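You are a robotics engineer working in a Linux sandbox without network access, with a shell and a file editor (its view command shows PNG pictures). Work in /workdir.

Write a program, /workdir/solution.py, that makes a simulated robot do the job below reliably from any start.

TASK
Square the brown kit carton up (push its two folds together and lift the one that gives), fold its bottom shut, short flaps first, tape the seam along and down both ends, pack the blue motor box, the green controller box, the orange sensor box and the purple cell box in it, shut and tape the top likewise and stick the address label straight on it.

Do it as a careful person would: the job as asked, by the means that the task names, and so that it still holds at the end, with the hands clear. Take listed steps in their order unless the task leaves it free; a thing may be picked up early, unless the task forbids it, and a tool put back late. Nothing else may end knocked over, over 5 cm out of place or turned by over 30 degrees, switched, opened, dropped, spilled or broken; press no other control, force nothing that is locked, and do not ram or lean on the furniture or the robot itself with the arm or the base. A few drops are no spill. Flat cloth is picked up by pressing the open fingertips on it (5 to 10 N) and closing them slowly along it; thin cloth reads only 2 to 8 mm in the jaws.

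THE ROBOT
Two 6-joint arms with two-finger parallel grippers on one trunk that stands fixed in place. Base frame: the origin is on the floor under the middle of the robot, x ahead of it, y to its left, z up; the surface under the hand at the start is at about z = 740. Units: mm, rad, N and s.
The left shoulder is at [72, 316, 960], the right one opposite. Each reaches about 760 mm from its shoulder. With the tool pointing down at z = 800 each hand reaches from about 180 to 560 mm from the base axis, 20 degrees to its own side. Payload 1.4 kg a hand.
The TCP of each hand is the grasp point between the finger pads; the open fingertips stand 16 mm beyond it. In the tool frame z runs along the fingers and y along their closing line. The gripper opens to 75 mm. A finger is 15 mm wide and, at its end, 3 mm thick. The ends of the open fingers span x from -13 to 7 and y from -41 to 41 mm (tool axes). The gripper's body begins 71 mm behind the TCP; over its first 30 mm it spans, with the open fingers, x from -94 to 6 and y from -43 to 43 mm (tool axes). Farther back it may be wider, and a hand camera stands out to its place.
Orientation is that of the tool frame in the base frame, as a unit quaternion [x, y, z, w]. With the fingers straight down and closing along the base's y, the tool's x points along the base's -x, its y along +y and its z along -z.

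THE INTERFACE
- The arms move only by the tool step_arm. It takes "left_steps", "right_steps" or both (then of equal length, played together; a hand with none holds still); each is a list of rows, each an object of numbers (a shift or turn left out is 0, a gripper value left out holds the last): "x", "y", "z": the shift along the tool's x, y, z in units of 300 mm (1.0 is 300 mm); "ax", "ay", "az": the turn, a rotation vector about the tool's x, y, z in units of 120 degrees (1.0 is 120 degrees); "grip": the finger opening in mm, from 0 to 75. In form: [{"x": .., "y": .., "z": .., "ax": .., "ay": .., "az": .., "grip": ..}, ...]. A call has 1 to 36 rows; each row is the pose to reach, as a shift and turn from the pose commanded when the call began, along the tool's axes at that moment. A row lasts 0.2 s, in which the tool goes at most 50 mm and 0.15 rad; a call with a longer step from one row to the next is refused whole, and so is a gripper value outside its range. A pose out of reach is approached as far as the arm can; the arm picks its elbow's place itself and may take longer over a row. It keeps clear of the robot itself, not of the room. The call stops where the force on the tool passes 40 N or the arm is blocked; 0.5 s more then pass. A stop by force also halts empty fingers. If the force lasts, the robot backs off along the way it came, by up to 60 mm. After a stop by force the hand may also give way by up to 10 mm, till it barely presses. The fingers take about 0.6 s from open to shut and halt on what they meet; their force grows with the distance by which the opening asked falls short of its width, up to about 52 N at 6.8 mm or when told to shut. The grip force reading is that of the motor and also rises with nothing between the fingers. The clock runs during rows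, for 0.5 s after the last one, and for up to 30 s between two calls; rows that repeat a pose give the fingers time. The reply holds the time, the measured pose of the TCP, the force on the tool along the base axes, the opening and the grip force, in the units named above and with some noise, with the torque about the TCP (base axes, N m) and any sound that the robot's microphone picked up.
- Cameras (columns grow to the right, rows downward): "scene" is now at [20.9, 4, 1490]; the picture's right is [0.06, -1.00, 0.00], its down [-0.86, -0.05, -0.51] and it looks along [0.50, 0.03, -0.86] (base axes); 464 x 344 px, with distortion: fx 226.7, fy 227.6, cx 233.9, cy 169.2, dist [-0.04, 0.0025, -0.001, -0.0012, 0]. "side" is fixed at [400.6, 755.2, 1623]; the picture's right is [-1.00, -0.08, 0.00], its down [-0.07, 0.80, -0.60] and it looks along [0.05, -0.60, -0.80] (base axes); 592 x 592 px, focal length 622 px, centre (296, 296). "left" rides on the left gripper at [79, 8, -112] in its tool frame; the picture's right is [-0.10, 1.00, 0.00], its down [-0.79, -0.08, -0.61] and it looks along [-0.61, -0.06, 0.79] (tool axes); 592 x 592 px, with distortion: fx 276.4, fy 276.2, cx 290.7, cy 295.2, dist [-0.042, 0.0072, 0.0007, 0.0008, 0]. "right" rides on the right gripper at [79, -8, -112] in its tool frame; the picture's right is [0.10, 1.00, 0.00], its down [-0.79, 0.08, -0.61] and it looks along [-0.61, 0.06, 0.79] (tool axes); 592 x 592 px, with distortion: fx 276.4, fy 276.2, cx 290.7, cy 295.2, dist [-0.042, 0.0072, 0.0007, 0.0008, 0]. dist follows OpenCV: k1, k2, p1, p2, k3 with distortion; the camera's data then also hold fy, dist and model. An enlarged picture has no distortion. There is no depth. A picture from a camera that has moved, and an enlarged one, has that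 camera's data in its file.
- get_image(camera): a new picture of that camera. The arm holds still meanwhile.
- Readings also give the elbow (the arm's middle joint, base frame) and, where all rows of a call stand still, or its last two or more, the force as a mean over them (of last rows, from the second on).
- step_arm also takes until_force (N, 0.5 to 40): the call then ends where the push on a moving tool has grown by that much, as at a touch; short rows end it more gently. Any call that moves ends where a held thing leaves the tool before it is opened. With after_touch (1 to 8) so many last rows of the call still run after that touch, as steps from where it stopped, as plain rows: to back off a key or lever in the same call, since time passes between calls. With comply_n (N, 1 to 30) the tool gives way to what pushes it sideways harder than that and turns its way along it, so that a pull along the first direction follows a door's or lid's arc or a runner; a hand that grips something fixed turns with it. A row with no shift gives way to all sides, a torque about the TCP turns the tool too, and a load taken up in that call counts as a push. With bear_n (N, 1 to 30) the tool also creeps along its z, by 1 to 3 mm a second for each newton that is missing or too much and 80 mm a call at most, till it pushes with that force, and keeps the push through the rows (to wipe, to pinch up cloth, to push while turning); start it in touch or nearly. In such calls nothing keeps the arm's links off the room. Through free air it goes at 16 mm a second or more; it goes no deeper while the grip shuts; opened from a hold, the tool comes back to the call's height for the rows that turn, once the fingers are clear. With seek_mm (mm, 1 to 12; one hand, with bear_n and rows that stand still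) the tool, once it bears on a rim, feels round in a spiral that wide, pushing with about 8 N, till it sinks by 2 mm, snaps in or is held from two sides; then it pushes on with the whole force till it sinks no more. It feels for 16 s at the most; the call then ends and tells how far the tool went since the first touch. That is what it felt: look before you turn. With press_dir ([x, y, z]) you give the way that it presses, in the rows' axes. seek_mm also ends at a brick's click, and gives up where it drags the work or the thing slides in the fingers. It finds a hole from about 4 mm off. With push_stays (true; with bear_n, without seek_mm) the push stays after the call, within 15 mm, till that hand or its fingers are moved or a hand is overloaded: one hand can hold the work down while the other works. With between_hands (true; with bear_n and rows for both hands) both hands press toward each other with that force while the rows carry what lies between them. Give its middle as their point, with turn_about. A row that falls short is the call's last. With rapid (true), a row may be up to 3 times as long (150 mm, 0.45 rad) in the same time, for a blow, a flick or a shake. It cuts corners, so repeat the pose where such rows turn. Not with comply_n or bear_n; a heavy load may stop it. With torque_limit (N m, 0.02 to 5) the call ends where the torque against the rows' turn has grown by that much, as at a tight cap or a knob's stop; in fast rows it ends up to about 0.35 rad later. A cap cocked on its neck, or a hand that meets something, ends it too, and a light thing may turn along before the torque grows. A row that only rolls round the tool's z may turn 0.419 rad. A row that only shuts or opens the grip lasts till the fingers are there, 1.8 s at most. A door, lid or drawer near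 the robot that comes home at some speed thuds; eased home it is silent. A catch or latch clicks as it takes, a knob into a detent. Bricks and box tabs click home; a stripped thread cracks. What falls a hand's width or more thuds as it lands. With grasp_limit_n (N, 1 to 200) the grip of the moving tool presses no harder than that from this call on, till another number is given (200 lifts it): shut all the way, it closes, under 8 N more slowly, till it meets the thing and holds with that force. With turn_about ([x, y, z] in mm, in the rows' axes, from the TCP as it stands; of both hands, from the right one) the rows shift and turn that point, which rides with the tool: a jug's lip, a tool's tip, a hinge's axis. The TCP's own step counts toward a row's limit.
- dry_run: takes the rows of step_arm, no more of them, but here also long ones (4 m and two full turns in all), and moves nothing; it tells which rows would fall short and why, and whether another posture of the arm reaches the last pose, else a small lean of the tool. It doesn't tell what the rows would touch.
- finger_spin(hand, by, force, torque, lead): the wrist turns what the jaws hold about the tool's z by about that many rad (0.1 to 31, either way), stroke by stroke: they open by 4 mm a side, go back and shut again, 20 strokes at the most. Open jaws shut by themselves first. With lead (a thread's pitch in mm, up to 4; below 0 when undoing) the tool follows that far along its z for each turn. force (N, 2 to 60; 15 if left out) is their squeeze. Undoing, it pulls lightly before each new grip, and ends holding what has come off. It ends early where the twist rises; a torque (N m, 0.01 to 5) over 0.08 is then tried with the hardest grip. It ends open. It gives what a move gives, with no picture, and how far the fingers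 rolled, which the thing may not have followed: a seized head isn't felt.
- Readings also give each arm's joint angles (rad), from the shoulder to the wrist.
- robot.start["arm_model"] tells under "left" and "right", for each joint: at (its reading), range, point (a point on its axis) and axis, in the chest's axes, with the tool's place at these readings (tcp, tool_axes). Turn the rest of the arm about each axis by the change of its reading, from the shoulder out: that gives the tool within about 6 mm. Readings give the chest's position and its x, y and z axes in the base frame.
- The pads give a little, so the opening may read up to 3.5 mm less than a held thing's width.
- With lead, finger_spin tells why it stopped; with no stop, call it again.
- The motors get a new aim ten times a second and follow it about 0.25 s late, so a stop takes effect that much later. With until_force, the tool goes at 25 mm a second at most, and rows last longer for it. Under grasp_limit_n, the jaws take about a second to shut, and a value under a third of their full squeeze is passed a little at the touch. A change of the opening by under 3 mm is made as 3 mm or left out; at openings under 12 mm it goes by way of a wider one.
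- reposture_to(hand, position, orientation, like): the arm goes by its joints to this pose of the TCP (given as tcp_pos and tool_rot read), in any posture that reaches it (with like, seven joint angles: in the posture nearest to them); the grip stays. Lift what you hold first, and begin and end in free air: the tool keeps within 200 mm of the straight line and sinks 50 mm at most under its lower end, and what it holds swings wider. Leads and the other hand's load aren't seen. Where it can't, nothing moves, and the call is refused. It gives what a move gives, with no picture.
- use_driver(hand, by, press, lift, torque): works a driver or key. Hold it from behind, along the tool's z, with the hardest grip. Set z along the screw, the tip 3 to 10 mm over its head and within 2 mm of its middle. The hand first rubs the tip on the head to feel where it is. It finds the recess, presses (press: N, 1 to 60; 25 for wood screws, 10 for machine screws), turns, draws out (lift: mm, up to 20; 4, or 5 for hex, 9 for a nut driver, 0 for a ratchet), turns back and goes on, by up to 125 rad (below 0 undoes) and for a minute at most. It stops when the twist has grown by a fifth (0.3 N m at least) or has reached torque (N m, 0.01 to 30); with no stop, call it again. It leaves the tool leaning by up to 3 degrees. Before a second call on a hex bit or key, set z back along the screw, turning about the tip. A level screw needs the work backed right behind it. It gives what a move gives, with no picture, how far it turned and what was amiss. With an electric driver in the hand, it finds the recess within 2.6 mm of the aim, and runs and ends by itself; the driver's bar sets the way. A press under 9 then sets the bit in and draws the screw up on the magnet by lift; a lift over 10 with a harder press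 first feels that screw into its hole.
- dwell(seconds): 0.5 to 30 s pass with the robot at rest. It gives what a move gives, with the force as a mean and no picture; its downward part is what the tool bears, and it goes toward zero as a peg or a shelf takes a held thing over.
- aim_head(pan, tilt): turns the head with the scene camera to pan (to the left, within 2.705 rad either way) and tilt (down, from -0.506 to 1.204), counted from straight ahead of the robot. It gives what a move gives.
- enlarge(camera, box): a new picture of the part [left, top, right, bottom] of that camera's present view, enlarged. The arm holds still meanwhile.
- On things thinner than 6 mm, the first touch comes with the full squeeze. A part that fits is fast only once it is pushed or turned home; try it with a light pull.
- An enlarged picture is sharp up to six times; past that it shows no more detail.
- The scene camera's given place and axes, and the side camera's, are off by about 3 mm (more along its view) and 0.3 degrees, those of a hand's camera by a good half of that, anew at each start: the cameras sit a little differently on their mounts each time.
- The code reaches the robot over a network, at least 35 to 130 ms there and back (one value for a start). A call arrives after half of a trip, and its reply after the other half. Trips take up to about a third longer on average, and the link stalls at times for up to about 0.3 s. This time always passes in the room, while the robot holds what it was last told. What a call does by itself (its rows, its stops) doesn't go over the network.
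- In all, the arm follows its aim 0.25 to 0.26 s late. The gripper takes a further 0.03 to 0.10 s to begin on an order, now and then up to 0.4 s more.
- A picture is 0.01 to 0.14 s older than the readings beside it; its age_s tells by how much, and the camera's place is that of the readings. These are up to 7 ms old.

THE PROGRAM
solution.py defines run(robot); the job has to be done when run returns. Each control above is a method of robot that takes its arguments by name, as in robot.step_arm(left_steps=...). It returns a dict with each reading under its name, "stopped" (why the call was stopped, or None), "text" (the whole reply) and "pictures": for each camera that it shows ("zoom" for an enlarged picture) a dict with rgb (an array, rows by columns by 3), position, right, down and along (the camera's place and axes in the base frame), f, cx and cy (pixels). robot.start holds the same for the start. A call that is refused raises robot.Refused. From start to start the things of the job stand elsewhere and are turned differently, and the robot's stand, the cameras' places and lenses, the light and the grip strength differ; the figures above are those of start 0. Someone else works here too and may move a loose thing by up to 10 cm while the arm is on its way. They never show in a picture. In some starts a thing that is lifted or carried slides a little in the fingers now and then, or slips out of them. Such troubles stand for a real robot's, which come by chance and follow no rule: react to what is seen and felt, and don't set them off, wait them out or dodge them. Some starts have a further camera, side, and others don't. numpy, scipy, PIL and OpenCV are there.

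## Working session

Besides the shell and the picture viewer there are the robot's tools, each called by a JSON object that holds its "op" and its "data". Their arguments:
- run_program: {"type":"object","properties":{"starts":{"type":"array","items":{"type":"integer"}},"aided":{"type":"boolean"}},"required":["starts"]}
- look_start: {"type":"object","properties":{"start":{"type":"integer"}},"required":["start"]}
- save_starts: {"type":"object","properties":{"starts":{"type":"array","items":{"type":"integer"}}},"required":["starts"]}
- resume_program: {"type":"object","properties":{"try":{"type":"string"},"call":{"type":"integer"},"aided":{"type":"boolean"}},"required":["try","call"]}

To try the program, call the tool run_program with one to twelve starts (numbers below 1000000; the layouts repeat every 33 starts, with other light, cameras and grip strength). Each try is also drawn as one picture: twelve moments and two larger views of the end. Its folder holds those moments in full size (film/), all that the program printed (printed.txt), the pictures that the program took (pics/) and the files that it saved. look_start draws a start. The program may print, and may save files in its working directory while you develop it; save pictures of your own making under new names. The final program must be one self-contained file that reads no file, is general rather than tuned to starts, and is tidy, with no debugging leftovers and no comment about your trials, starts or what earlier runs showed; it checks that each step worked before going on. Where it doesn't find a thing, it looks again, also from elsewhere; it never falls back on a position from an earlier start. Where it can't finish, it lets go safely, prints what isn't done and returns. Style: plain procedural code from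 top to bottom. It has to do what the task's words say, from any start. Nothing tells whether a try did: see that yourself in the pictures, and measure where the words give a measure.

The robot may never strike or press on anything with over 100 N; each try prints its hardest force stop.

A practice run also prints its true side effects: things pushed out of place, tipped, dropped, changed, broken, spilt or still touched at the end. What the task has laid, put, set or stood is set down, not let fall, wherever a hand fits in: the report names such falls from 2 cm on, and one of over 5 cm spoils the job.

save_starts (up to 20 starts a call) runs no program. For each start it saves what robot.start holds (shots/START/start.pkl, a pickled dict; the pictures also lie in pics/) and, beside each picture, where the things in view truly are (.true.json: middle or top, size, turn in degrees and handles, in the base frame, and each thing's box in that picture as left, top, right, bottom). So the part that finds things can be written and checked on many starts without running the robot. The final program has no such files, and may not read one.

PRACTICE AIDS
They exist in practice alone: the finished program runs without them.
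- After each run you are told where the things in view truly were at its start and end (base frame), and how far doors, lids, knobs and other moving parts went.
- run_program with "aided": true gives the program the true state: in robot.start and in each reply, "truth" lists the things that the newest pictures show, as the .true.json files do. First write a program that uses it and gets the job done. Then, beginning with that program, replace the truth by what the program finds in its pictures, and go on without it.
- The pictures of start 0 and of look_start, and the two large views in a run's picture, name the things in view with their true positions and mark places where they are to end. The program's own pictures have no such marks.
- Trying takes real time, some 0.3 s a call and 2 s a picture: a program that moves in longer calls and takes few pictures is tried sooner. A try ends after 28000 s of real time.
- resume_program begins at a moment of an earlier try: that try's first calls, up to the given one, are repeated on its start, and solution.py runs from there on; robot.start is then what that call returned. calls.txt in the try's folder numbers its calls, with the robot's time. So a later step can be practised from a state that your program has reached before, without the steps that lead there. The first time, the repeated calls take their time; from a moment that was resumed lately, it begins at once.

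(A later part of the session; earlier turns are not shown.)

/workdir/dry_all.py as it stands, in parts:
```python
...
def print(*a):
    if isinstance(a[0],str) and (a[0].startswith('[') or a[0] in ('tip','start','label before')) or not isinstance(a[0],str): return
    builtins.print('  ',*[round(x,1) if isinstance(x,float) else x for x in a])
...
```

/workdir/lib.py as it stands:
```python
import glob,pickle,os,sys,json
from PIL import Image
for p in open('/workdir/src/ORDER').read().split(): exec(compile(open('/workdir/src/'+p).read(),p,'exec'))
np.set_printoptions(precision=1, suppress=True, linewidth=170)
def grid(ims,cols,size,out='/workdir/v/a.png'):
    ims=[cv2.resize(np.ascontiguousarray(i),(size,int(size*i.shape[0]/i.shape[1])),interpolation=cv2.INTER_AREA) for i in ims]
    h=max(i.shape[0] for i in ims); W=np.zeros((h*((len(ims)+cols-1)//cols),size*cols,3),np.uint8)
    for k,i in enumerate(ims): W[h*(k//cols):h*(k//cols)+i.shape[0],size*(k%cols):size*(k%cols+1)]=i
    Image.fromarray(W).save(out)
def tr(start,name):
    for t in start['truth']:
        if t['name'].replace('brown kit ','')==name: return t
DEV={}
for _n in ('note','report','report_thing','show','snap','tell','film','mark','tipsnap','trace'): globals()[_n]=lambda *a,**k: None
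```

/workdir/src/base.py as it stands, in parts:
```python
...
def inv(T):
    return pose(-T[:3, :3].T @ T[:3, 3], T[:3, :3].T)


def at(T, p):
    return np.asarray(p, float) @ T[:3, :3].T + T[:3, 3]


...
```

View /workdir/v/a.png

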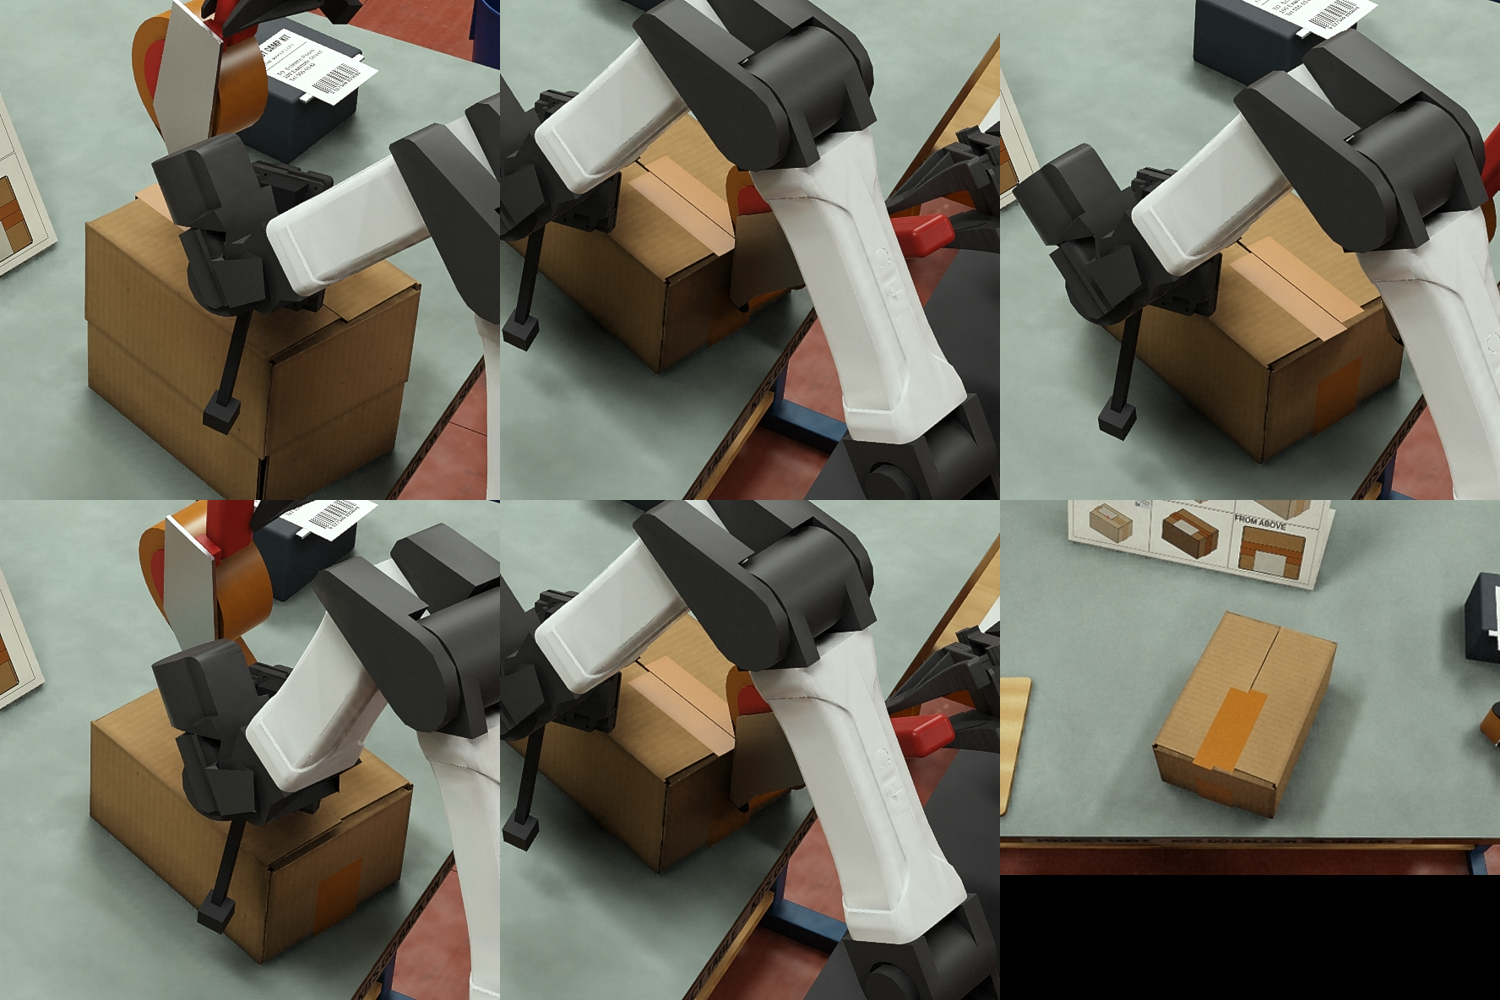

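```bash
cd /workdir; cat > k2.py <<'EOF'
from lay import *
import re
for s in (198,209,204,212,226):
    f=f'runs/091_start{s}/'
    rows={r['n']:r for r in map(json.loads,open(f+'rec.jsonl'))}
    txt=open(f+'out.txt').read()
    for m in re.finditer(r'\[(\d+)\] gripped.*\nin hand (.*?\]).*\nin hand (.*?\]).*\n\[(\d+)\]',txt):
        n0,n1=int(m.group(1)),int(m.group(4))
        print(s,m.group(2),m.group(3))
        last=None
        for n in range(n0,n1+45):
            if n in rows and rows[n]['truth']:
                g=[t for t in rows[n]['truth'] if 'gun' in t['name']]
                if g and g[0]!=last:
                    last=g[0]; T=np.array(rows[max(k for k in rows if k<n)]['right']['T'])
                    print('   ',n,{k:v for k,v in g[0].items() if k in('centre','yaw','tilt','handles')},'in tool',at(inv(T),g[0]['centre']),'w',rows[n]['right']['w'])
print(last)
EOF
python3 k2.py | cut -c1-200
```

```text
198 [-0.3 -2.5 -0. ] [-0.2 -1.   0. ]
    185 {'centre': [338.0, -470.0, 769.0], 'yaw': 72.0, 'tilt': 0, 'handles': [[326.0, -564.0, 769.0]]} in tool [ 50.7 -12.9   5.8] w 21.8
    187 {'centre': [335.0, -468.0, 837.0], 'yaw': 72.0, 'tilt': 0, 'handles': [[323.0, -562.0, 836.0]]} in tool [ 65.  -15.5 -61.5] w 21.8
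    189 {'centre': [589.0, -117.0, 1047.0], 'yaw': 12.0, 'tilt': 91, 'handles': [[569.0, -111.0, 1139.0]]} in tool [ 495.9  122.9 -117.1] w 21.8
    191 {'centre': [597.0, -56.0, 1007.0], 'yaw': 14.0, 'tilt': 91, 'handles': [[576.0, -51.0, 1100.0]]} in tool [75.  -1.4 68.6] w 21.8
    192 {'centre': [582.0, -51.0, 1011.0], 'yaw': 10.0, 'tilt': 91, 'handles': [[561.0, -46.0, 1104.0]]} in tool [45.4 -3.9  0.8] w 21.8
    193 {'centre': [582.0, -53.0, 1043.0], 'yaw': 10.0, 'tilt': 91, 'handles': [[563.0, -47.0, 1136.0]]} in tool [ 20.6 -20.4  -6.3] w 21.9
    194 {'centre': [537.0, -32.0, 1097.0], 'yaw': -6.0, 'tilt': 92, 'handles': [[507.0, -24.0, 1186.0]]} in tool [-4.2 30.4 -7.9] w 21.8
    195 {'centre': [540.0, -33.0, 1095.0], 'yaw': -9.0, 'tilt': 92, 'handles': [[509.0, -25.0, 1184.0]]} in tool [ 50.9 -23.1   1.6] w 21.8
    196 {'centre': [536.0, -36.0, 1078.0], 'yaw': -19.0, 'tilt': 90, 'handles': [[508.0, -25.0, 1168.0]]} in tool [ 65.  -13.5   1.2] w 21.8
    197 {'centre': [481.0, -12.0, 1079.0], 'yaw': -17.0, 'tilt': 91, 'handles': [[449.0, -1.0, 1168.0]]} in tool [41.2 41.4  2.2] w 21.8
    199 {'centre': [481.0, -12.0, 1079.0], 'yaw': -17.0, 'tilt': 91, 'handles': [[450.0, -1.0, 1168.0]]} in tool [ 51.8 -18.9   1.4] w 21.8
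    200 {'centre': [480.0, -12.0, 1079.0], 'yaw': -17.0, 'tilt': 91, 'handles': [[449.0, -1.0, 1168.0]]} in tool [ 51.7 -18.2   0.8] w 21.8
    201 {'centre': [314.0, 57.0, 1078.0], 'yaw': -21.0, 'tilt': 90, 'handles': [[256.0, 79.0, 1150.0]]} in tool [ 21.6 158.   -2.1] w 21.8
    202 {'centre': [226.0, 93.0, 1041.0], 'yaw': -18.0, 'tilt': 92, 'handles': [[150.0, 119.0, 1091.0]]} in tool [36.2 84.3  0.9] w 21.8
    203 {'centre': [241.0, 87.0, 1039.0], 'yaw': -19.0, 'tilt': 92, 'handles': [[164.0, 114.0, 1089.0]]} in tool [ 60.1 -26.1   4.8] w 21.8
    204 {'centre': [241.0, 86.0, 1003.0], 'yaw': -19.0, 'tilt': 91, 'handles': [[164.0, 113.0, 1052.0]]} in tool [71.3 11.2  6. ] w 21.8
    206 {'centre': [254.0, 82.0, 1005.0], 'yaw': -19.0, 'tilt': 91, 'handles': [[183.0, 107.0, 1062.0]]} in tool [ 56.1 -25.9   5.4] w 21.8
    207 {'centre': [245.0, 86.0, 1119.0], 'yaw': -17.0, 'tilt': 92, 'handles': [[188.0, 105.0, 1193.0]]} in tool [-42.9 -83.8 -15. ] w 21.8
    209 {'centre': [246.0, 86.0, 1119.0], 'yaw': -17.0, 'tilt': 92, 'handles': [[189.0, 105.0, 1193.0]]} in tool [ 47.1 -15.4   1.5] w 21.8
    212 {'centre': [336.0, -468.0, 836.0], 'yaw': 73.0, 'tilt': 5, 'handles': [[325.0, -562.0, 845.0]]} in tool [ 517.2 -138.2 -396.6] w 21.8
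    213 {'centre': [340.0, -465.0, 777.0], 'yaw': 72.0, 'tilt': 4, 'handles': [[328.0, -559.0, 782.0]]} in tool [ 42.8 -12.   67.8] w 21.8
    214 {'centre': [340.0, -462.0, 772.0], 'yaw': 72.0, 'tilt': 2, 'handles': [[327.0, -556.0, 775.0]]} in tool [ 52.4 -13.9  14.9] w 21.8
    215 {'centre': [341.0, -463.0, 769.0], 'yaw': 73.0, 'tilt': 0, 'handles': [[329.0, -558.0, 769.0]]} in tool [ 50.3 -11.2  13. ] w 49.7
198 [ 0.8 -2.2  0. ] [-10.5  14.5  17.3]
    399 {'centre': [341.0, -463.0, 769.0], 'yaw': 73.0, 'tilt': 0, 'handles': [[330.0, -558.0, 769.0]]} in tool [ 51.4 -12.2   5.3] w 21.8
    401 {'centre': [340.0, -463.0, 793.0], 'yaw': 74.0, 'tilt': 9, 'handles': [[331.0, -557.0, 808.0]]} in tool [ 56.3 -13.6 -18.2] w 21.9
    403 {'centre': [601.0, -102.0, 975.0], 'yaw': 58.0, 'tilt': 100, 'handles': [[577.0, -109.0, 1067.0]]} in tool [487.1 132.5 -31.6] w 21.7
    405 {'centre': [596.0, -75.0, 929.0], 'yaw': -103.0, 'tilt': 82, 'handles': [[583.0, -55.0, 1021.0]]} in tool [75.9 -3.8 75.9] w 21.7
    406 {'centre': [597.0, -75.0, 932.0], 'yaw': -101.0, 'tilt': 82, 'handles': [[584.0, -55.0, 1024.0]]} in tool [ 34.3 -20.2  42.4] w 21.7
    407 {'centre': [600.0, -74.0, 938.0], 'yaw': -95.0, 'tilt': 83, 'handles': [[585.0, -54.0, 1030.0]]} in tool [ 30.1 -22.4  41.6] w 21.7
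    408 {'centre': [586.0, -67.0, 944.0], 'yaw': -92.0, 'tilt': 83, 'handles': [[570.0, -49.0, 1036.0]]} in tool [29.6 -4.8 41. ] w 21.8
    409 {'centre': [585.0, -68.0, 970.0], 'yaw': -90.0, 'tilt': 83, 'handles': [[569.0, -49.0, 1061.0]]} in tool [ 15.5 -18.3  29.9] w 21.8
    410 {'centre': [601.0, -73.0, 942.0], 'yaw': -88.0, 'tilt': 83, 'handles': [[585.0, -54.0, 1033.0]]} in tool [ 61.9 -33.1  57.9] w 21.7
    411 {'centre': [586.0, -67.0, 940.0], 'yaw': -92.0, 'tilt': 83, 'handles': [[570.0, -48.0, 1032.0]]} in tool [37.8 -3.3 43.5] w 21.7
    412 {'centre': [585.0, -68.0, 965.0], 'yaw': -91.0, 'tilt': 83, 'handles': [[569.0, -49.0, 1056.0]]} in tool [ 17.5 -18.4  30.6] w 21.8
    413 {'centre': [603.0, -75.0, 944.0], 'yaw': -84.0, 'tilt': 83, 'handles': [[585.0, -55.0, 1035.0]]} in tool [ 55.7 -36.3  54.3] w 21.7
    414 {'centre': [586.0, -67.0, 941.0], 'yaw': -91.0, 'tilt': 83, 'handles': [[570.0, -48.0, 1033.0]]} in tool [37.6 -1.3 45.5] w 21.7
    415 {'centre': [585.0, -68.0, 966.0], 'yaw': -92.0, 'tilt': 83, 'handles': [[569.0, -48.0, 1058.0]]} in tool [ 17.4 -18.9  30.4] w 21.8
    416 {'centre': [540.0, -47.0, 1014.0], 'yaw': -61.0, 'tilt': 83, 'handles': [[515.0, -25.0, 1103.0]]} in tool [-6.7 29.6 20.5] w 21.7
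    417 {'centre': [543.0, -48.0, 1014.0], 'yaw': -59.0, 'tilt': 83, 'handles': [[518.0, -26.0, 1103.0]]} in tool [ 37.  -23.6  44. ] w 21.7
    418 {'centre': [540.0, -55.0, 1004.0], 'yaw': -67.0, 'tilt': 82, 'handles': [[516.0, -31.0, 1093.0]]} in tool [ 48.8 -17.8  41.7] w 21.8
    419 {'centre': [496.0, -36.0, 1006.0], 'yaw': -57.0, 'tilt': 82, 'handles': [[467.0, -8.0, 1092.0]]} in tool [31.8 29.4 40.1] w 21.7
    420 {'centre': [494.0, -35.0, 1005.0], 'yaw': -58.0, 'tilt': 82, 'handles': [[466.0, -7.0, 1092.0]]} in tool [ 40.9 -16.   43.4] w 21.7
    421 {'centre': [480.0, -28.0, 1004.0], 'yaw': -65.0, 'tilt': 81, 'handles': [[456.0, -2.0, 1093.0]]} in tool [38.4 -2.1 42.9] w 21.8
    423 {'centre': [479.0, -27.0, 1004.0], 'yaw': -67.0, 'tilt': 81, 'handles': [[455.0, -2.0, 1093.0]]} in tool [ 40.8 -16.8  43.6] w 21.7
    424 {'centre': [465.0, -15.0, 1002.0], 'yaw': -74.0, 'tilt': 82, 'handles': [[444.0, 7.0, 1093.0]]} in tool [37.8 -0.3 47.3] w 21.7
    425 {'centre': [281.0, 40.0, 954.0], 'yaw': -54.0, 'tilt': 75, 'handles': [[240.0, 79.0, 1031.0]]} in tool [ 71.9 177.   41.9] w 21.7
    426 {'centre': [286.0, 35.0, 950.0], 'yaw': -54.0, 'tilt': 74, 'handles': [[244.0, 76.0, 1025.0]]} in tool [ 44.8 -20.9  44.4] w 21.7
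    428 {'centre': [241.0, 81.0, 963.0], 'yaw': -33.0, 'tilt': 85, 'handles': [[172.0, 124.0, 1012.0]]} in tool [-10.8  29.8  47.7] w 21.7
    429 {'centre': [241.0, 80.0, 959.0], 'yaw': -34.0, 'tilt': 84, 'handles': [[171.0, 123.0, 1008.0]]} in tool [ 38.5 -11.7  43.5] w 21.7
    430 {'centre': [248.0, 74.0, 955.0], 'yaw': -34.0, 'tilt': 83, 'handles': [[179.0, 118.0, 1004.0]]} in tool [ 45.6 -18.8  45.9] w 21.8
    431 {'centre': [247.0, 73.0, 925.0], 'yaw': -34.0, 'tilt': 83, 'handles': [[178.0, 116.0, 974.0]]} in tool [54.7  6.9 51. ] w 21.7
    433 {'centre': [259.0, 69.0, 930.0], 'yaw': -35.0, 'tilt': 82, 'handles': [[195.0, 110.0, 986.0]]} in tool [ 41.3 -27.2  46.4] w 21.8
    434 {'centre': [267.0, 66.0, 934.0], 'yaw': -37.0, 'tilt': 81, 'handles': [[207.0, 106.0, 996.0]]} in tool [ 38.  -24.9  44.4] w 21.8
    435 {'centre': [275.0, 63.0, 939.0], 'yaw': -39.0, 'tilt': 82, 'handles': [[220.0, 101.0, 1006.0]]} in tool [ 37.4 -25.5  43.6] w 21.8
    436 {'centre': [287.0, 61.0, 944.0], 'yaw': -41.0, 'tilt': 82, 'handles': [[238.0, 96.0, 1017.0]]} in tool [ 36.5 -28.3  45.9] w 21.8
    437 {'centre': [251.0, 71.0, 1030.0], 'yaw': -43.0, 'tilt': 81, 'handles': [[203.0, 108.0, 1103.0]]} in tool [-44.2 -24.2  -6.1] w 21.8
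    440 {'centre': [252.0, 71.0, 1030.0], 'yaw': -43.0, 'tilt': 81, 'handles': [[203.0, 108.0, 1103.0]]} in tool [ 36.2 -14.6  42.1] w 21.8
    442 {'centre': [341.0, -457.0, 838.0], 'yaw': 74.0, 'tilt': 15, 'handles': [[332.0, -549.0, 814.0]]} in tool [ 525.9 -169.2 -202.6] w 21.7
    443 {'centre': [342.0, -457.0, 775.0], 'yaw': 74.0, 'tilt': 7, 'handles': [[332.0, -551.0, 763.0]]} in tool [ 11.2 -12.9  95.2] w 22.0
    444 {'centre': [343.0, -456.0, 773.0], 'yaw': 73.0, 'tilt': 7, 'handles': [[333.0, -550.0, 762.0]]} in tool [ 37.9 -13.   50. ] w 21.7
    445 {'centre': [342.0, -460.0, 769.0], 'yaw': 73.0, 'tilt': 0, 'handles': [[332.0, -554.0, 769.0]]} in tool [ 30.8 -13.3  50.2] w 49.7
209 [ 1.  -0.5  0. ] [ 9.8 -9.2  6. ]
    192 {'centre': [386.0, -464.0, 769.0], 'yaw': 73.0, 'tilt': 0, 'handles': [[375.0, -559.0, 769.0]]} in tool [ 58.4 -17.    7.5] w 21.7
    194 {'centre': [384.0, -463.0, 837.0], 'yaw': 73.0, 'tilt': 0, 'handles': [[373.0, -558.0, 837.0]]} in tool [ 71.7 -19.3 -61.1] w 21.7
    196 {'centre': [604.0, -143.0, 1041.0], 'yaw': 26.0, 'tilt': 93, 'handles': [[582.0, -140.0, 1133.0]]} in tool [ 459.8  101.5 -120.8] w 21.7
    198 {'centre': [614.0, -78.0, 1003.0], 'yaw': -78.0, 'tilt': 86, 'handles': [[596.0, -65.0, 1095.0]]} in tool [81.4  2.  79.3] w 21.7
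    199 {'centre': [599.0, -72.0, 1007.0], 'yaw': -72.0, 'tilt': 87, 'handles': [[581.0, -60.0, 1099.0]]} in tool [53.5  2.4  6.8] w 21.7
    200 {'centre': [591.0, -73.0, 1048.0], 'yaw': -92.0, 'tilt': 87, 'handles': [[575.0, -61.0, 1141.0]]} in tool [21.4 -6.2 -8. ] w 21.7
    201 {'centre': [616.0, -73.0, 1003.0], 'yaw': -61.0, 'tilt': 87, 'handles': [[596.0, -60.0, 1095.0]]} in tool [ 99.8 -34.7  29.9] w 21.7
    202 {'centre': [593.0, -70.0, 1004.0], 'yaw': -92.0, 'tilt': 87, 'handles': [[577.0, -58.0, 1098.0]]} in tool [58.   8.7  3.4] w 21.7
    203 {'centre': [583.0, -69.0, 1040.0], 'yaw': -131.0, 'tilt': 87, 'handles': [[571.0, -58.0, 1134.0]]} in tool [26.8 -3.2 -5.6] w 21.7
    204 {'centre': [616.0, -74.0, 1005.0], 'yaw': -56.0, 'tilt': 88, 'handles': [[596.0, -63.0, 1097.0]]} in tool [ 91.4 -44.9  25.4] w 21.7
    205 {'centre': [585.0, -66.0, 1001.0], 'yaw': -134.0, 'tilt': 87, 'handles': [[572.0, -56.0, 1095.0]]} in tool [61.7 17.7  6.8] w 21.7
    206 {'centre': [582.0, -68.0, 1046.0], 'yaw': -126.0, 'tilt': 87, 'handles': [[569.0, -58.0, 1140.0]]} in tool [18.6 -8.8 -7.9] w 21.7
    207 {'centre': [553.0, -51.0, 1086.0], 'yaw': -35.0, 'tilt': 88, 'handles': [[525.0, -37.0, 1176.0]]} in tool [21.2 22.8  1.1] w 21.7
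    208 {'centre': [557.0, -53.0, 1086.0], 'yaw': -36.0, 'tilt': 88, 'handles': [[528.0, -38.0, 1175.0]]} in tool [ 59.3 -18.1   7.4] w 21.7
    209 {'centre': [560.0, -79.0, 1027.0], 'yaw': -79.0, 'tilt': 80, 'handles': [[541.0, -53.0, 1116.0]]} in tool [120.9 -14.9   6.3] w 21.7
    210 {'centre': [561.0, -69.0, 1030.0], 'yaw': -71.0, 'tilt': 82, 'handles': [[539.0, -45.0, 1120.0]]} in tool [ 52.3 -10.4  14.9] w 21.7
    211 {'centre': [561.0, -67.0, 1031.0], 'yaw': -70.0, 'tilt': 82, 'handles': [[539.0, -43.0, 1120.0]]} in tool [ 56.9 -12.7   9.3] w 21.7
    212 {'centre': [535.0, -59.0, 1053.0], 'yaw': -45.0, 'tilt': 84, 'handles': [[499.0, -32.0, 1137.0]]} in tool [35.7 11.2 -4.2] w 21.7
    213 {'centre': [520.0, -54.0, 1046.0], 'yaw': -50.0, 'tilt': 83, 'handles': [[488.0, -28.0, 1132.0]]} in tool [61.9  5.   8.1] w 22.0
    214 {'centre': [519.0, -54.0, 1046.0], 'yaw': -50.0, 'tilt': 83, 'handles': [[488.0, -28.0, 1132.0]]} in tool [ 59.6 -12.1   8.6] w 22.0
    216 {'centre': [466.0, -34.0, 1022.0], 'yaw': -110.0, 'tilt': 80, 'handles': [[455.0, -13.0, 1114.0]]} in tool [69.9 48.5 10.1] w 21.7
    217 {'centre': [446.0, -32.0, 1015.0], 'yaw': -133.0, 'tilt': 79, 'handles': [[443.0, -11.0, 1108.0]]} in tool [68.6  6.3  8.4] w 21.7
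    218 {'centre': [285.0, 37.0, 1015.0], 'yaw': -46.0, 'tilt': 80, 'handles': [[246.0, 65.0, 1097.0]]} in tool [ 70.  159.2  28.8] w 21.7
    219 {'centre': [317.0, 25.0, 1030.0], 'yaw': -39.0, 'tilt': 80, 'handles': [[267.0, 58.0, 1104.0]]} in tool [ 55.3 -48.8   5. ] w 21.7
    220 {'centre': [318.0, 25.0, 1030.0], 'yaw': -39.0, 'tilt': 81, 'handles': [[268.0, 58.0, 1104.0]]} in tool [ 54.8 -11.9  11.6] w 21.7
    221 {'centre': [254.0, 70.0, 1060.0], 'yaw': -20.0, 'tilt': 94, 'handles': [[177.0, 100.0, 1109.0]]} in tool [-10.1  42.8   7.2] w 21.7
    222 {'centre': [254.0, 71.0, 1060.0], 'yaw': -20.0, 'tilt': 93, 'handles': [[177.0, 100.0, 1108.0]]} in tool [53.2 -8.2  9.9] w 21.7
    223 {'centre': [254.0, 70.0, 1060.0], 'yaw': -20.0, 'tilt': 93, 'handles': [[177.0, 100.0, 1108.0]]} in tool [ 56.3 -10.1   8.9] w 21.7
    224 {'centre': [279.0, 34.0, 1030.0], 'yaw': -32.0, 'tilt': 84, 'handles': [[204.0, 78.0, 1068.0]]} in tool [108.3 -13.   -3.1] w 21.7
    225 {'centre': [283.0, 30.0, 979.0], 'yaw': -30.0, 'tilt': 84, 'handles': [[207.0, 70.0, 1020.0]]} in tool [82.9 27.3 21.7] w 21.7
    226 {'centre': [282.0, 36.0, 983.0], 'yaw': -28.0, 'tilt': 86, 'handles': [[206.0, 74.0, 1025.0]]} in tool [ 47.8 -12.3  17.7] w 21.7
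    229 {'centre': [291.0, 34.0, 991.0], 'yaw': -28.0, 'tilt': 87, 'handles': [[220.0, 70.0, 1042.0]]} in tool [ 55.6 -23.2  16.7] w 21.7
    230 {'centre': [300.0, 32.0, 994.0], 'yaw': -29.0, 'tilt': 86, 'handles': [[233.0, 67.0, 1051.0]]} in tool [ 57.4 -19.1  16.6] w 21.7
    231 {'centre': [310.0, 27.0, 997.0], 'yaw': -31.0, 'tilt': 86, 'handles': [[247.0, 62.0, 1059.0]]} in tool [ 59.4 -20.5  14.8] w 21.7
    232 {'centre': [322.0, 21.0, 1000.0], 'yaw': -33.0, 'tilt': 86, 'handles': [[265.0, 55.0, 1068.0]]} in tool [ 60.4 -23.4  13.9] w 21.7
    233 {'centre': [263.0, 59.0, 1112.0], 'yaw': -24.0, 'tilt': 89, 'handles': [[208.0, 82.0, 1186.0]]} in tool [-71.6 -14.4 -25.8] w 21.7
    238 {'centre': [385.0, -462.0, 833.0], 'yaw': 74.0, 'tilt': 2, 'handles': [[376.0, -556.0, 829.0]]} in tool [ 557.2 -139.1 -300.4] w 21.7
    239 {'centre': [387.0, -463.0, 770.0], 'yaw': 74.0, 'tilt': 2, 'handles': [[377.0, -557.0, 767.0]]} in tool [ 46.8 -16.4  69. ] w 21.7
    240 {'centre': [387.0, -463.0, 771.0], 'yaw': 73.0, 'tilt': 2, 'handles': [[377.0, -557.0, 767.0]]} in tool [ 66.4 -17.    9.5] w 21.7
    241 {'centre': [387.0, -464.0, 769.0], 'yaw': 74.0, 'tilt': 0, 'handles': [[377.0, -559.0, 769.0]]} in tool [ 64.7 -16.9  11.5] w 49.6
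204 [ 0.3 -2.   0. ] [ 3.8 -5.2 -0. ]
    234 {'centre': [275.0, -471.0, 769.0], 'yaw': 59.0, 'tilt': 0, 'handles': [[242.0, -560.0, 769.0]]} in tool [ 52.3 -21.8   5.6] w 21.8
    236 {'centre': [274.0, -471.0, 837.0], 'yaw': 59.0, 'tilt': 0, 'handles': [[242.0, -561.0, 836.0]]} in tool [ 66.3 -22.4 -60.9] w 21.8
    238 {'centre': [581.0, -97.0, 1048.0], 'yaw': -2.0, 'tilt': 91, 'handles': [[561.0, -91.0, 1140.0]]} in tool [ 563.7   55.3 -104.6] w 21.8
    240 {'centre': [594.0, -31.0, 1008.0], 'yaw': -6.0, 'tilt': 91, 'handles': [[574.0, -24.0, 1100.0]]} in tool [78.6  1.1 73.9] w 21.8
    241 {'centre': [582.0, -27.0, 1010.0], 'yaw': -6.0, 'tilt': 91, 'handles': [[561.0, -20.0, 1103.0]]} in tool [51.4  0.2 -0. ] w 21.8
    242 {'centre': [582.0, -30.0, 1041.0], 'yaw': -21.0, 'tilt': 90, 'handles': [[563.0, -22.0, 1134.0]]} in tool [ 26.5 -14.3  -7.9] w 21.8
< truncated lines 112-168 >
...': [[507.0, -46.0, 1168.0]]} in tool [ 70.5 -11.3  -4.2] w 21.8
    161 {'centre': [534.0, -57.0, 1077.0], 'yaw': -27.0, 'tilt': 89, 'handles': [[508.0, -46.0, 1168.0]]} in tool [ 55.9 -18.7  -4.7] w 21.8
    162 {'centre': [536.0, -56.0, 1077.0], 'yaw': -23.0, 'tilt': 90, 'handles': [[509.0, -45.0, 1168.0]]} in tool [ 54.8 -19.4  -2.5] w 21.8
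    163 {'centre': [488.0, -34.0, 1079.0], 'yaw': -23.0, 'tilt': 90, 'handles': [[456.0, -21.0, 1167.0]]} in tool [45.3 34.4 -3.1] w 21.8
    164 {'centre': [484.0, -31.0, 1079.0], 'yaw': -22.0, 'tilt': 90, 'handles': [[452.0, -19.0, 1167.0]]} in tool [ 53.3 -13.4  -3.5] w 21.8
    166 {'centre': [484.0, -31.0, 1079.0], 'yaw': -22.0, 'tilt': 90, 'handles': [[452.0, -19.0, 1168.0]]} in tool [ 54.4 -18.8  -4.8] w 21.8
    167 {'centre': [480.0, -30.0, 1078.0], 'yaw': -22.0, 'tilt': 90, 'handles': [[450.0, -18.0, 1168.0]]} in tool [ 54.8 -14.7  -5.4] w 21.8
    168 {'centre': [312.0, 38.0, 1079.0], 'yaw': -22.0, 'tilt': 90, 'handles': [[256.0, 60.0, 1152.0]]} in tool [ 22.1 160.4 -10.9] w 21.8
    169 {'centre': [227.0, 74.0, 1045.0], 'yaw': -19.0, 'tilt': 92, 'handles': [[151.0, 101.0, 1095.0]]} in tool [37.6 80.7 -6. ] w 21.8
    170 {'centre': [227.0, 74.0, 1041.0], 'yaw': -19.0, 'tilt': 91, 'handles': [[151.0, 102.0, 1092.0]]} in tool [ 51.4 -12.5  -4.9] w 21.8
    171 {'centre': [235.0, 73.0, 1039.0], 'yaw': -19.0, 'tilt': 91, 'handles': [[160.0, 100.0, 1091.0]]} in tool [ 56.5 -20.   -1.8] w 21.8
    172 {'centre': [235.0, 72.0, 1000.0], 'yaw': -20.0, 'tilt': 91, 'handles': [[160.0, 99.0, 1053.0]]} in tool [76.1 13.6 -1.4] w 21.8
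    174 {'centre': [247.0, 67.0, 1005.0], 'yaw': -19.0, 'tilt': 91, 'handles': [[177.0, 91.0, 1065.0]]} in tool [ 56.  -27.   -4.7] w 21.8
    175 {'centre': [244.0, 67.0, 1121.0], 'yaw': -18.0, 'tilt': 91, 'handles': [[188.0, 86.0, 1196.0]]} in tool [-38.4 -88.1 -23.9] w 21.8
    177 {'centre': [244.0, 67.0, 1121.0], 'yaw': -18.0, 'tilt': 91, 'handles': [[189.0, 86.0, 1195.0]]} in tool [ 48.9 -14.   -4.9] w 21.8
    178 {'centre': [244.0, 67.0, 1121.0], 'yaw': -18.0, 'tilt': 91, 'handles': [[189.0, 86.0, 1196.0]]} in tool [ 48.8 -13.   -5. ] w 21.8
    180 {'centre': [325.0, -529.0, 835.0], 'yaw': 61.0, 'tilt': 1, 'handles': [[295.0, -619.0, 836.0]]} in tool [ 533.8 -138.9 -443.7] w 21.8
    181 {'centre': [326.0, -529.0, 769.0], 'yaw': 61.0, 'tilt': 1, 'handles': [[295.0, -619.0, 770.0]]} in tool [ 32.  -10.9  67.2] w 21.8
    182 {'centre': [326.0, -528.0, 769.0], 'yaw': 61.0, 'tilt': 0, 'handles': [[295.0, -618.0, 769.0]]} in tool [ 45.4 -12.1   3.8] w 21.8
    183 {'centre': [326.0, -528.0, 769.0], 'yaw': 61.0, 'tilt': 0, 'handles': [[295.0, -618.0, 769.0]]} in tool [ 44.7 -11.7   3.7] w 49.8
212 [ 0.5 -0.   0. ] [ 2.8 -4.   0. ]
    379 {'centre': [326.0, -528.0, 769.0], 'yaw': 61.0, 'tilt': 0, 'handles': [[295.0, -618.0, 769.0]]} in tool [ 46.6 -11.9   6.8] w 21.8
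    381 {'centre': [324.0, -526.0, 838.0], 'yaw': 61.0, 'tilt': 1, 'handles': [[294.0, -616.0, 837.0]]} in tool [ 61.7 -13.6 -62.2] w 21.8
    383 {'centre': [581.0, -165.0, 971.0], 'yaw': 8.0, 'tilt': 91, 'handles': [[562.0, -159.0, 1064.0]]} in tool [503.8  38.6 -36.9] w 21.8
    385 {'centre': [594.0, -100.0, 943.0], 'yaw': 4.0, 'tilt': 91, 'handles': [[574.0, -93.0, 1036.0]]} in tool [67.9 -4.6 66.3] w 21.8
    386 {'centre': [580.0, -95.0, 943.0], 'yaw': 2.0, 'tilt': 91, 'handles': [[560.0, -88.0, 1036.0]]} in tool [54.4 -3.9 -4.2] w 21.8
    387 {'centre': [580.0, -95.0, 971.0], 'yaw': -7.0, 'tilt': 91, 'handles': [[560.0, -88.0, 1064.0]]} in tool [ 29.8 -18.8  -9.5] w 21.8
    388 {'centre': [535.0, -72.0, 1011.0], 'yaw': -15.0, 'tilt': 91, 'handles': [[507.0, -63.0, 1102.0]]} in tool [14.1 30.8 -7.6] w 21.8
    389 {'centre': [539.0, -74.0, 1015.0], 'yaw': -15.0, 'tilt': 91, 'handles': [[509.0, -64.0, 1104.0]]} in tool [ 51.1 -25.   -3.4] w 21.8
    390 {'centre': [533.0, -77.0, 1003.0], 'yaw': -24.0, 'tilt': 90, 'handles': [[507.0, -66.0, 1094.0]]} in tool [ 64.6 -11.9  -3.7] w 21.8
    393 {'centre': [485.0, -56.0, 1005.0], 'yaw': -24.0, 'tilt': 90, 'handles': [[453.0, -42.0, 1093.0]]} in tool [47.7 33.7 -3.8] w 21.8
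    394 {'centre': [480.0, -52.0, 1004.0], 'yaw': -22.0, 'tilt': 90, 'handles': [[449.0, -40.0, 1093.0]]} in tool [ 55.5 -12.4  -1.4] w 21.8
    396 {'centre': [480.0, -52.0, 1004.0], 'yaw': -22.0, 'tilt': 90, 'handles': [[449.0, -40.0, 1094.0]]} in tool [ 56.7 -18.4  -2.9] w 21.8
    397 {'centre': [476.0, -49.0, 1004.0], 'yaw': -20.0, 'tilt': 90, 'handles': [[446.0, -38.0, 1094.0]]} in tool [ 55.7 -14.   -2. ] w 21.8
    398 {'centre': [310.0, 22.0, 1005.0], 'yaw': -21.0, 'tilt': 90, 'handles': [[254.0, 44.0, 1079.0]]} in tool [ 26.1 159.6  -7.7] w 21.8
    399 {'centre': [229.0, 59.0, 968.0], 'yaw': -20.0, 'tilt': 92, 'handles': [[153.0, 87.0, 1019.0]]} in tool [45.1 78.8 -2.1] w 21.8
    400 {'centre': [228.0, 57.0, 965.0], 'yaw': -20.0, 'tilt': 91, 'handles': [[153.0, 86.0, 1016.0]]} in tool [ 54.8 -13.3  -5.3] w 21.8
    401 {'centre': [242.0, 49.0, 959.0], 'yaw': -22.0, 'tilt': 90, 'handles': [[167.0, 79.0, 1009.0]]} in tool [ 67.8 -22.   -2.6] w 21.8
    402 {'centre': [241.0, 48.0, 928.0], 'yaw': -22.0, 'tilt': 89, 'handles': [[166.0, 78.0, 978.0]]} in tool [71.9  8.5 -0.8] w 21.8
    404 {'centre': [253.0, 44.0, 935.0], 'yaw': -21.0, 'tilt': 90, 'handles': [[183.0, 71.0, 993.0]]} in tool [ 56.4 -28.1  -2.4] w 21.8
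    405 {'centre': [261.0, 41.0, 939.0], 'yaw': -21.0, 'tilt': 90, 'handles': [[195.0, 66.0, 1002.0]]} in tool [ 53.8 -22.9  -2.4] w 21.8
    406 {'centre': [245.0, 50.0, 1045.0], 'yaw': -19.0, 'tilt': 91, 'handles': [[190.0, 69.0, 1120.0]]} in tool [-41.3 -66.1 -21.1] w 21.8
    409 {'centre': [245.0, 50.0, 1046.0], 'yaw': -19.0, 'tilt': 91, 'handles': [[190.0, 69.0, 1120.0]]} in tool [ 49.8 -14.2  -3.3] w 21.8
    411 {'centre': [323.0, -531.0, 836.0], 'yaw': 62.0, 'tilt': 0, 'handles': [[294.0, -622.0, 836.0]]} in tool [ 463.7 -177.3 -439.1] w 21.8
    412 {'centre': [324.0, -532.0, 770.0], 'yaw': 61.0, 'tilt': 1, 'handles': [[294.0, -622.0, 770.0]]} in tool [ 33.7 -10.1  68.6] w 21.8
    413 {'centre': [325.0, -531.0, 769.0], 'yaw': 61.0, 'tilt': 0, 'handles': [[294.0, -621.0, 769.0]]} in tool [ 47.1 -11.4   5.1] w 21.8
    414 {'centre': [325.0, -531.0, 769.0], 'yaw': 61.0, 'tilt': 0, 'handles': [[294.0, -621.0, 769.0]]} in tool [ 45.8 -11.5   4.7] w 49.8
    426 {'centre': [325.0, -530.0, 769.0], 'yaw': 60.0, 'tilt': 0, 'handles': [[294.0, -620.0, 769.0]]} in tool [-56.9  14.6   4.6] w 21.8
    427 {'centre': [464.0, -367.0, 797.0], 'yaw': 0.0, 'tilt': 0, 'handles': [[370.0, -385.0, 797.0]]} in tool [-269.   -25.2   12.1] w 21.8
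    428 {'centre': [465.0, -367.0, 776.0], 'yaw': 0.0, 'tilt': 0, 'handles': [[371.0, -385.0, 776.0]]} in tool [-61.8   9.7  23.9] w 21.8
    429 {'centre': [462.0, -366.0, 770.0], 'yaw': 0.0, 'tilt': 0, 'handles': [[368.0, -384.0, 771.0]]} in tool [-60.   11.    8.9] w 21.8
226 [ 1.  -9.3  0. ] [ 1.5 -7.5 -0. ]
    197 {'centre': [306.0, -599.0, 769.0], 'yaw': 49.0, 'tilt': 0, 'handles': [[258.0, -682.0, 769.0]]} in tool [ 52.1 -15.2   7.5] w 21.8
    199 {'centre': [304.0, -599.0, 835.0], 'yaw': 50.0, 'tilt': 0, 'handles': [[257.0, -681.0, 835.0]]} in tool [ 65.2 -17.3 -58.2] w 21.8
    201 {'centre': [595.0, -142.0, 1043.0], 'yaw': 30.0, 'tilt': 92, 'handles': [[575.0, -138.0, 1136.0]]} in tool [619.1 -85.5 -88.1] w 21.8
    203 {'centre': [603.0, -81.0, 1010.0], 'yaw': 22.0, 'tilt': 92, 'handles': [[582.0, -77.0, 1103.0]]} in tool [72.4 -1.4 63.5] w 21.8
    204 {'centre': [586.0, -75.0, 1011.0], 'yaw': 26.0, 'tilt': 92, 'handles': [[565.0, -71.0, 1104.0]]} in tool [50.8  2.4 -3.3] w 21.8
    205 {'centre': [585.0, -78.0, 1044.0], 'yaw': 28.0, 'tilt': 92, 'handles': [[566.0, -74.0, 1137.0]]} in tool [ 23.3 -17.1 -13.4] w 21.8
    206 {'centre': [537.0, -58.0, 1082.0], 'yaw': -7.0, 'tilt': 91, 'handles': [[512.0, -51.0, 1173.0]]} in tool [ 15.8  35.7 -10. ] w 21.8
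    209 {'centre': [542.0, -56.0, 1093.0], 'yaw': -2.0, 'tilt': 93, 'handles': [[512.0, -50.0, 1183.0]]} in tool [ 43.  -21.3  -1.9] w 21.8
    210 {'centre': [544.0, -57.0, 1095.0], 'yaw': -2.0, 'tilt': 93, 'handles': [[512.0, -50.0, 1184.0]]} in tool [ 50.7 -18.7  -3.2] w 21.8
    211 {'centre': [537.0, -60.0, 1077.0], 'yaw': -12.0, 'tilt': 91, 'handles': [[510.0, -52.0, 1168.0]]} in tool [69.3 -7.3 -4.2] w 21.8
    212 {'centre': [537.0, -60.0, 1077.0], 'yaw': -13.0, 'tilt': 91, 'handles': [[510.0, -52.0, 1168.0]]} in tool [ 54.6 -14.1  -1.7] w 21.8
    213 {'centre': [538.0, -60.0, 1077.0], 'yaw': -13.0, 'tilt': 91, 'handles': [[511.0, -51.0, 1168.0]]} in tool [ 54.7 -15.7  -2.7] w 21.8
    214 {'centre': [494.0, -42.0, 1080.0], 'yaw': -15.0, 'tilt': 91, 'handles': [[460.0, -31.0, 1167.0]]} in tool [45.5 31.3 -3.9] w 21.8
    215 {'centre': [489.0, -39.0, 1079.0], 'yaw': -13.0, 'tilt': 92, 'handles': [[456.0, -28.0, 1168.0]]} in tool [ 53.9 -10.5  -3.1] w 21.8
    216 {'centre': [485.0, -35.0, 1079.0], 'yaw': -11.0, 'tilt': 92, 'handles': [[453.0, -26.0, 1168.0]]} in tool [ 53.7 -10.7  -2.5] w 21.8
    219 {'centre': [481.0, -34.0, 1079.0], 'yaw': -9.0, 'tilt': 92, 'handles': [[450.0, -25.0, 1168.0]]} in tool [ 54.3 -12.3  -4.7] w 21.8
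    220 {'centre': [314.0, 32.0, 1079.0], 'yaw': -17.0, 'tilt': 91, 'handles': [[257.0, 50.0, 1152.0]]} in tool [ 24.3 160.8  -3.3] w 21.8
    221 {'centre': [231.0, 66.0, 1044.0], 'yaw': -15.0, 'tilt': 93, 'handles': [[154.0, 89.0, 1095.0]]} in tool [40.6 80.6 -1.6] w 21.8
    222 {'centre': [231.0, 64.0, 1041.0], 'yaw': -16.0, 'tilt': 93, 'handles': [[154.0, 87.0, 1092.0]]} in tool [ 52.1 -12.2  -4.5] w 21.8
    223 {'centre': [244.0, 57.0, 1036.0], 'yaw': -18.0, 'tilt': 92, 'handles': [[167.0, 82.0, 1087.0]]} in tool [ 64.3 -21.6  -2.7] w 21.8
    224 {'centre': [243.0, 56.0, 999.0], 'yaw': -18.0, 'tilt': 91, 'handles': [[167.0, 81.0, 1051.0]]} in tool [74.1 12.7  0.6] w 21.8
    226 {'centre': [255.0, 51.0, 1005.0], 'yaw': -18.0, 'tilt': 92, 'handles': [[184.0, 74.0, 1064.0]]} in tool [ 55.6 -27.   -2.1] w 21.8
    227 {'centre': [249.0, 57.0, 1120.0], 'yaw': -14.0, 'tilt': 93, 'handles': [[193.0, 74.0, 1195.0]]} in tool [-40.2 -84.3 -18.7] w 21.8
    229 {'centre': [250.0, 57.0, 1120.0], 'yaw': -14.0, 'tilt': 93, 'handles': [[193.0, 74.0, 1195.0]]} in tool [ 50.8 -13.   -4.1] w 21.8
    230 {'centre': [250.0, 57.0, 1120.0], 'yaw': -14.0, 'tilt': 93, 'handles': [[193.0, 74.0, 1195.0]]} in tool [ 51.  -12.8  -4.1] w 21.8
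    232 {'centre': [303.0, -597.0, 840.0], 'yaw': 50.0, 'tilt': 1, 'handles': [[256.0, -679.0, 842.0]]} in tool [ 535.5 -124.2 -515.8] w 21.8
    233 {'centre': [304.0, -599.0, 773.0], 'yaw': 50.0, 'tilt': 1, 'handles': [[257.0, -682.0, 775.0]]} in tool [ 35.9 -15.5  72. ] w 21.8
    234 {'centre': [305.0, -597.0, 771.0], 'yaw': 50.0, 'tilt': 1, 'handles': [[258.0, -679.0, 772.0]]} in tool [ 54.6 -18.4   9.6] w 21.8
    235 {'centre': [305.0, -598.0, 769.0], 'yaw': 49.0, 'tilt': 0, 'handles': [[258.0, -680.0, 769.0]]} in tool [ 51.6 -16.5   9.2] w 49.8
226 [  4. -10.   0.] [ 4.  -8.5  0. ]
    423 {'centre': [306.0, -598.0, 769.0], 'yaw': 50.0, 'tilt': 0, 'handles': [[259.0, -681.0, 769.0]]} in tool [ 51.9 -14.    7. ] w 21.8
    425 {'centre': [304.0, -595.0, 836.0], 'yaw': 50.0, 'tilt': 0, 'handles': [[258.0, -678.0, 835.0]]} in tool [ 66.9 -19.4 -59.2] w 21.8
    427 {'centre': [587.0, -127.0, 972.0], 'yaw': 9.0, 'tilt': 92, 'handles': [[566.0, -121.0, 1064.0]]} in tool [609.1 -99.8 -19.4] w 21.8
    429 {'centre': [596.0, -67.0, 943.0], 'yaw': 7.0, 'tilt': 92, 'handles': [[575.0, -61.0, 1036.0]]} in tool [69.4 -0.3 61. ] w 21.8
    430 {'centre': [581.0, -61.0, 943.0], 'yaw': 9.0, 'tilt': 92, 'handles': [[560.0, -56.0, 1035.0]]} in tool [53.1 -0.5 -3. ] w 21.8
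    431 {'centre': [580.0, -61.0, 969.0], 'yaw': 7.0, 'tilt': 92, 'handles': [[559.0, -55.0, 1061.0]]} in tool [ 29.6 -15.5  -9. ] w 21.8
    432 {'centre': [535.0, -42.0, 1013.0], 'yaw': -11.0, 'tilt': 91, 'handles': [[507.0, -34.0, 1103.0]]} in tool [  9.5  31.5 -12. ] w 21.8
    433 {'centre': [539.0, -45.0, 1014.0], 'yaw': -14.0, 'tilt': 91, 'handles': [[509.0, -35.0, 1104.0]]} in tool [ 52.9 -21.8  -3.9] w 21.8
    434 {'centre': [535.0, -46.0, 1004.0], 'yaw': -18.0, 'tilt': 91, 'handles': [[506.0, -36.0, 1094.0]]} in tool [ 62.6 -12.5  -3.7] w 21.8
    435 {'centre': [480.0, -23.0, 1005.0], 'yaw': -17.0, 'tilt': 91, 'handles': [[448.0, -12.0, 1094.0]]} in tool [45.8 42.6 -4.7] w 21.8
    438 {'centre': [477.0, -21.0, 1005.0], 'yaw': -17.0, 'tilt': 91, 'handles': [[446.0, -9.0, 1094.0]]} in tool [ 55.4 -12.8  -3.1] w 21.8
    439 {'centre': [316.0, 50.0, 1004.0], 'yaw': -21.0, 'tilt': 91, 'handles': [[259.0, 73.0, 1077.0]]} in tool [ 25.  157.1  -5.7] w 21.8
    440 {'centre': [229.0, 90.0, 961.0], 'yaw': -20.0, 'tilt': 91, 'handles': [[154.0, 117.0, 1013.0]]} in tool [44.6 89.4 -1.6] w 21.8
    441 {'centre': [243.0, 81.0, 960.0], 'yaw': -21.0, 'tilt': 91, 'handles': [[168.0, 110.0, 1010.0]]} in tool [ 63.9 -24.6  -4. ] w 21.8
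    442 {'centre': [243.0, 80.0, 930.0], 'yaw': -21.0, 'tilt': 90, 'handles': [[168.0, 109.0, 980.0]]} in tool [70.9  8.3  0.4] w 21.8
    444 {'centre': [257.0, 75.0, 935.0], 'yaw': -21.0, 'tilt': 90, 'handles': [[186.0, 102.0, 994.0]]} in tool [ 58.8 -27.2  -0.6] w 21.8
    445 {'centre': [246.0, 82.0, 1042.0], 'yaw': -17.0, 'tilt': 92, 'handles': [[191.0, 101.0, 1117.0]]} in tool [-34.2 -75.6 -20.5] w 21.8
    447 {'centre': [247.0, 82.0, 1042.0], 'yaw': -17.0, 'tilt': 92, 'handles': [[192.0, 101.0, 1117.0]]} in tool [ 51.3 -13.3  -3.5] w 21.8
    450 {'centre': [301.0, -598.0, 841.0], 'yaw': 50.0, 'tilt': 2, 'handles': [[255.0, -681.0, 844.0]]} in tool [ 484.9 -189.8 -539. ] w 21.8
    451 {'centre': [302.0, -599.0, 773.0], 'yaw': 50.0, 'tilt': 2, 'handles': [[255.0, -682.0, 776.0]]} in tool [ 38.5 -17.6  73.7] w 21.8
    452 {'centre': [306.0, -596.0, 771.0], 'yaw': 50.0, 'tilt': 1, 'handles': [[259.0, -679.0, 772.0]]} in tool [ 56.8 -16.4  10.4] w 21.8
    453 {'centre': [306.0, -595.0, 769.0], 'yaw': 50.0, 'tilt': 0, 'handles': [[258.0, -678.0, 769.0]]} in tool [ 52.9 -17.7   8.7] w 49.8
    465 {'centre': [305.0, -595.0, 769.0], 'yaw': 49.0, 'tilt': 0, 'handles': [[258.0, -677.0, 769.0]]} in tool [-50.4  16.3  14.3] w 21.8
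    466 {'centre': [482.0, -417.0, 800.0], 'yaw': 0.0, 'tilt': 1, 'handles': [[388.0, -433.0, 800.0]]} in tool [-296.    -3.2   68.4] w 21.8
    467 {'centre': [483.0, -417.0, 778.0], 'yaw': -1.0, 'tilt': 1, 'handles': [[390.0, -433.0, 778.0]]} in tool [-45.   17.8  32.3] w 21.8
    468 {'centre': [479.0, -415.0, 771.0], 'yaw': -1.0, 'tilt': 1, 'handles': [[385.0, -431.0, 771.0]]} in tool [-44.4  18.1  16. ] w 21.8
    469 {'centre': [477.0, -415.0, 769.0], 'yaw': -1.0, 'tilt': 0, 'handles': [[383.0, -431.0, 769.0]]} in tool [-48.4  17.   13.1] w 49.8
{'name': 'red tape gun', 'centre': [477.0, -415.0, 769.0], 'size': [307.0, 125.0, 58.0], 'yaw': -1.0, 'tilt': 0, 'foot_top_z': [740.0, 798.0], 'handles': [[383.0, -431.0, 769.0]]}
```

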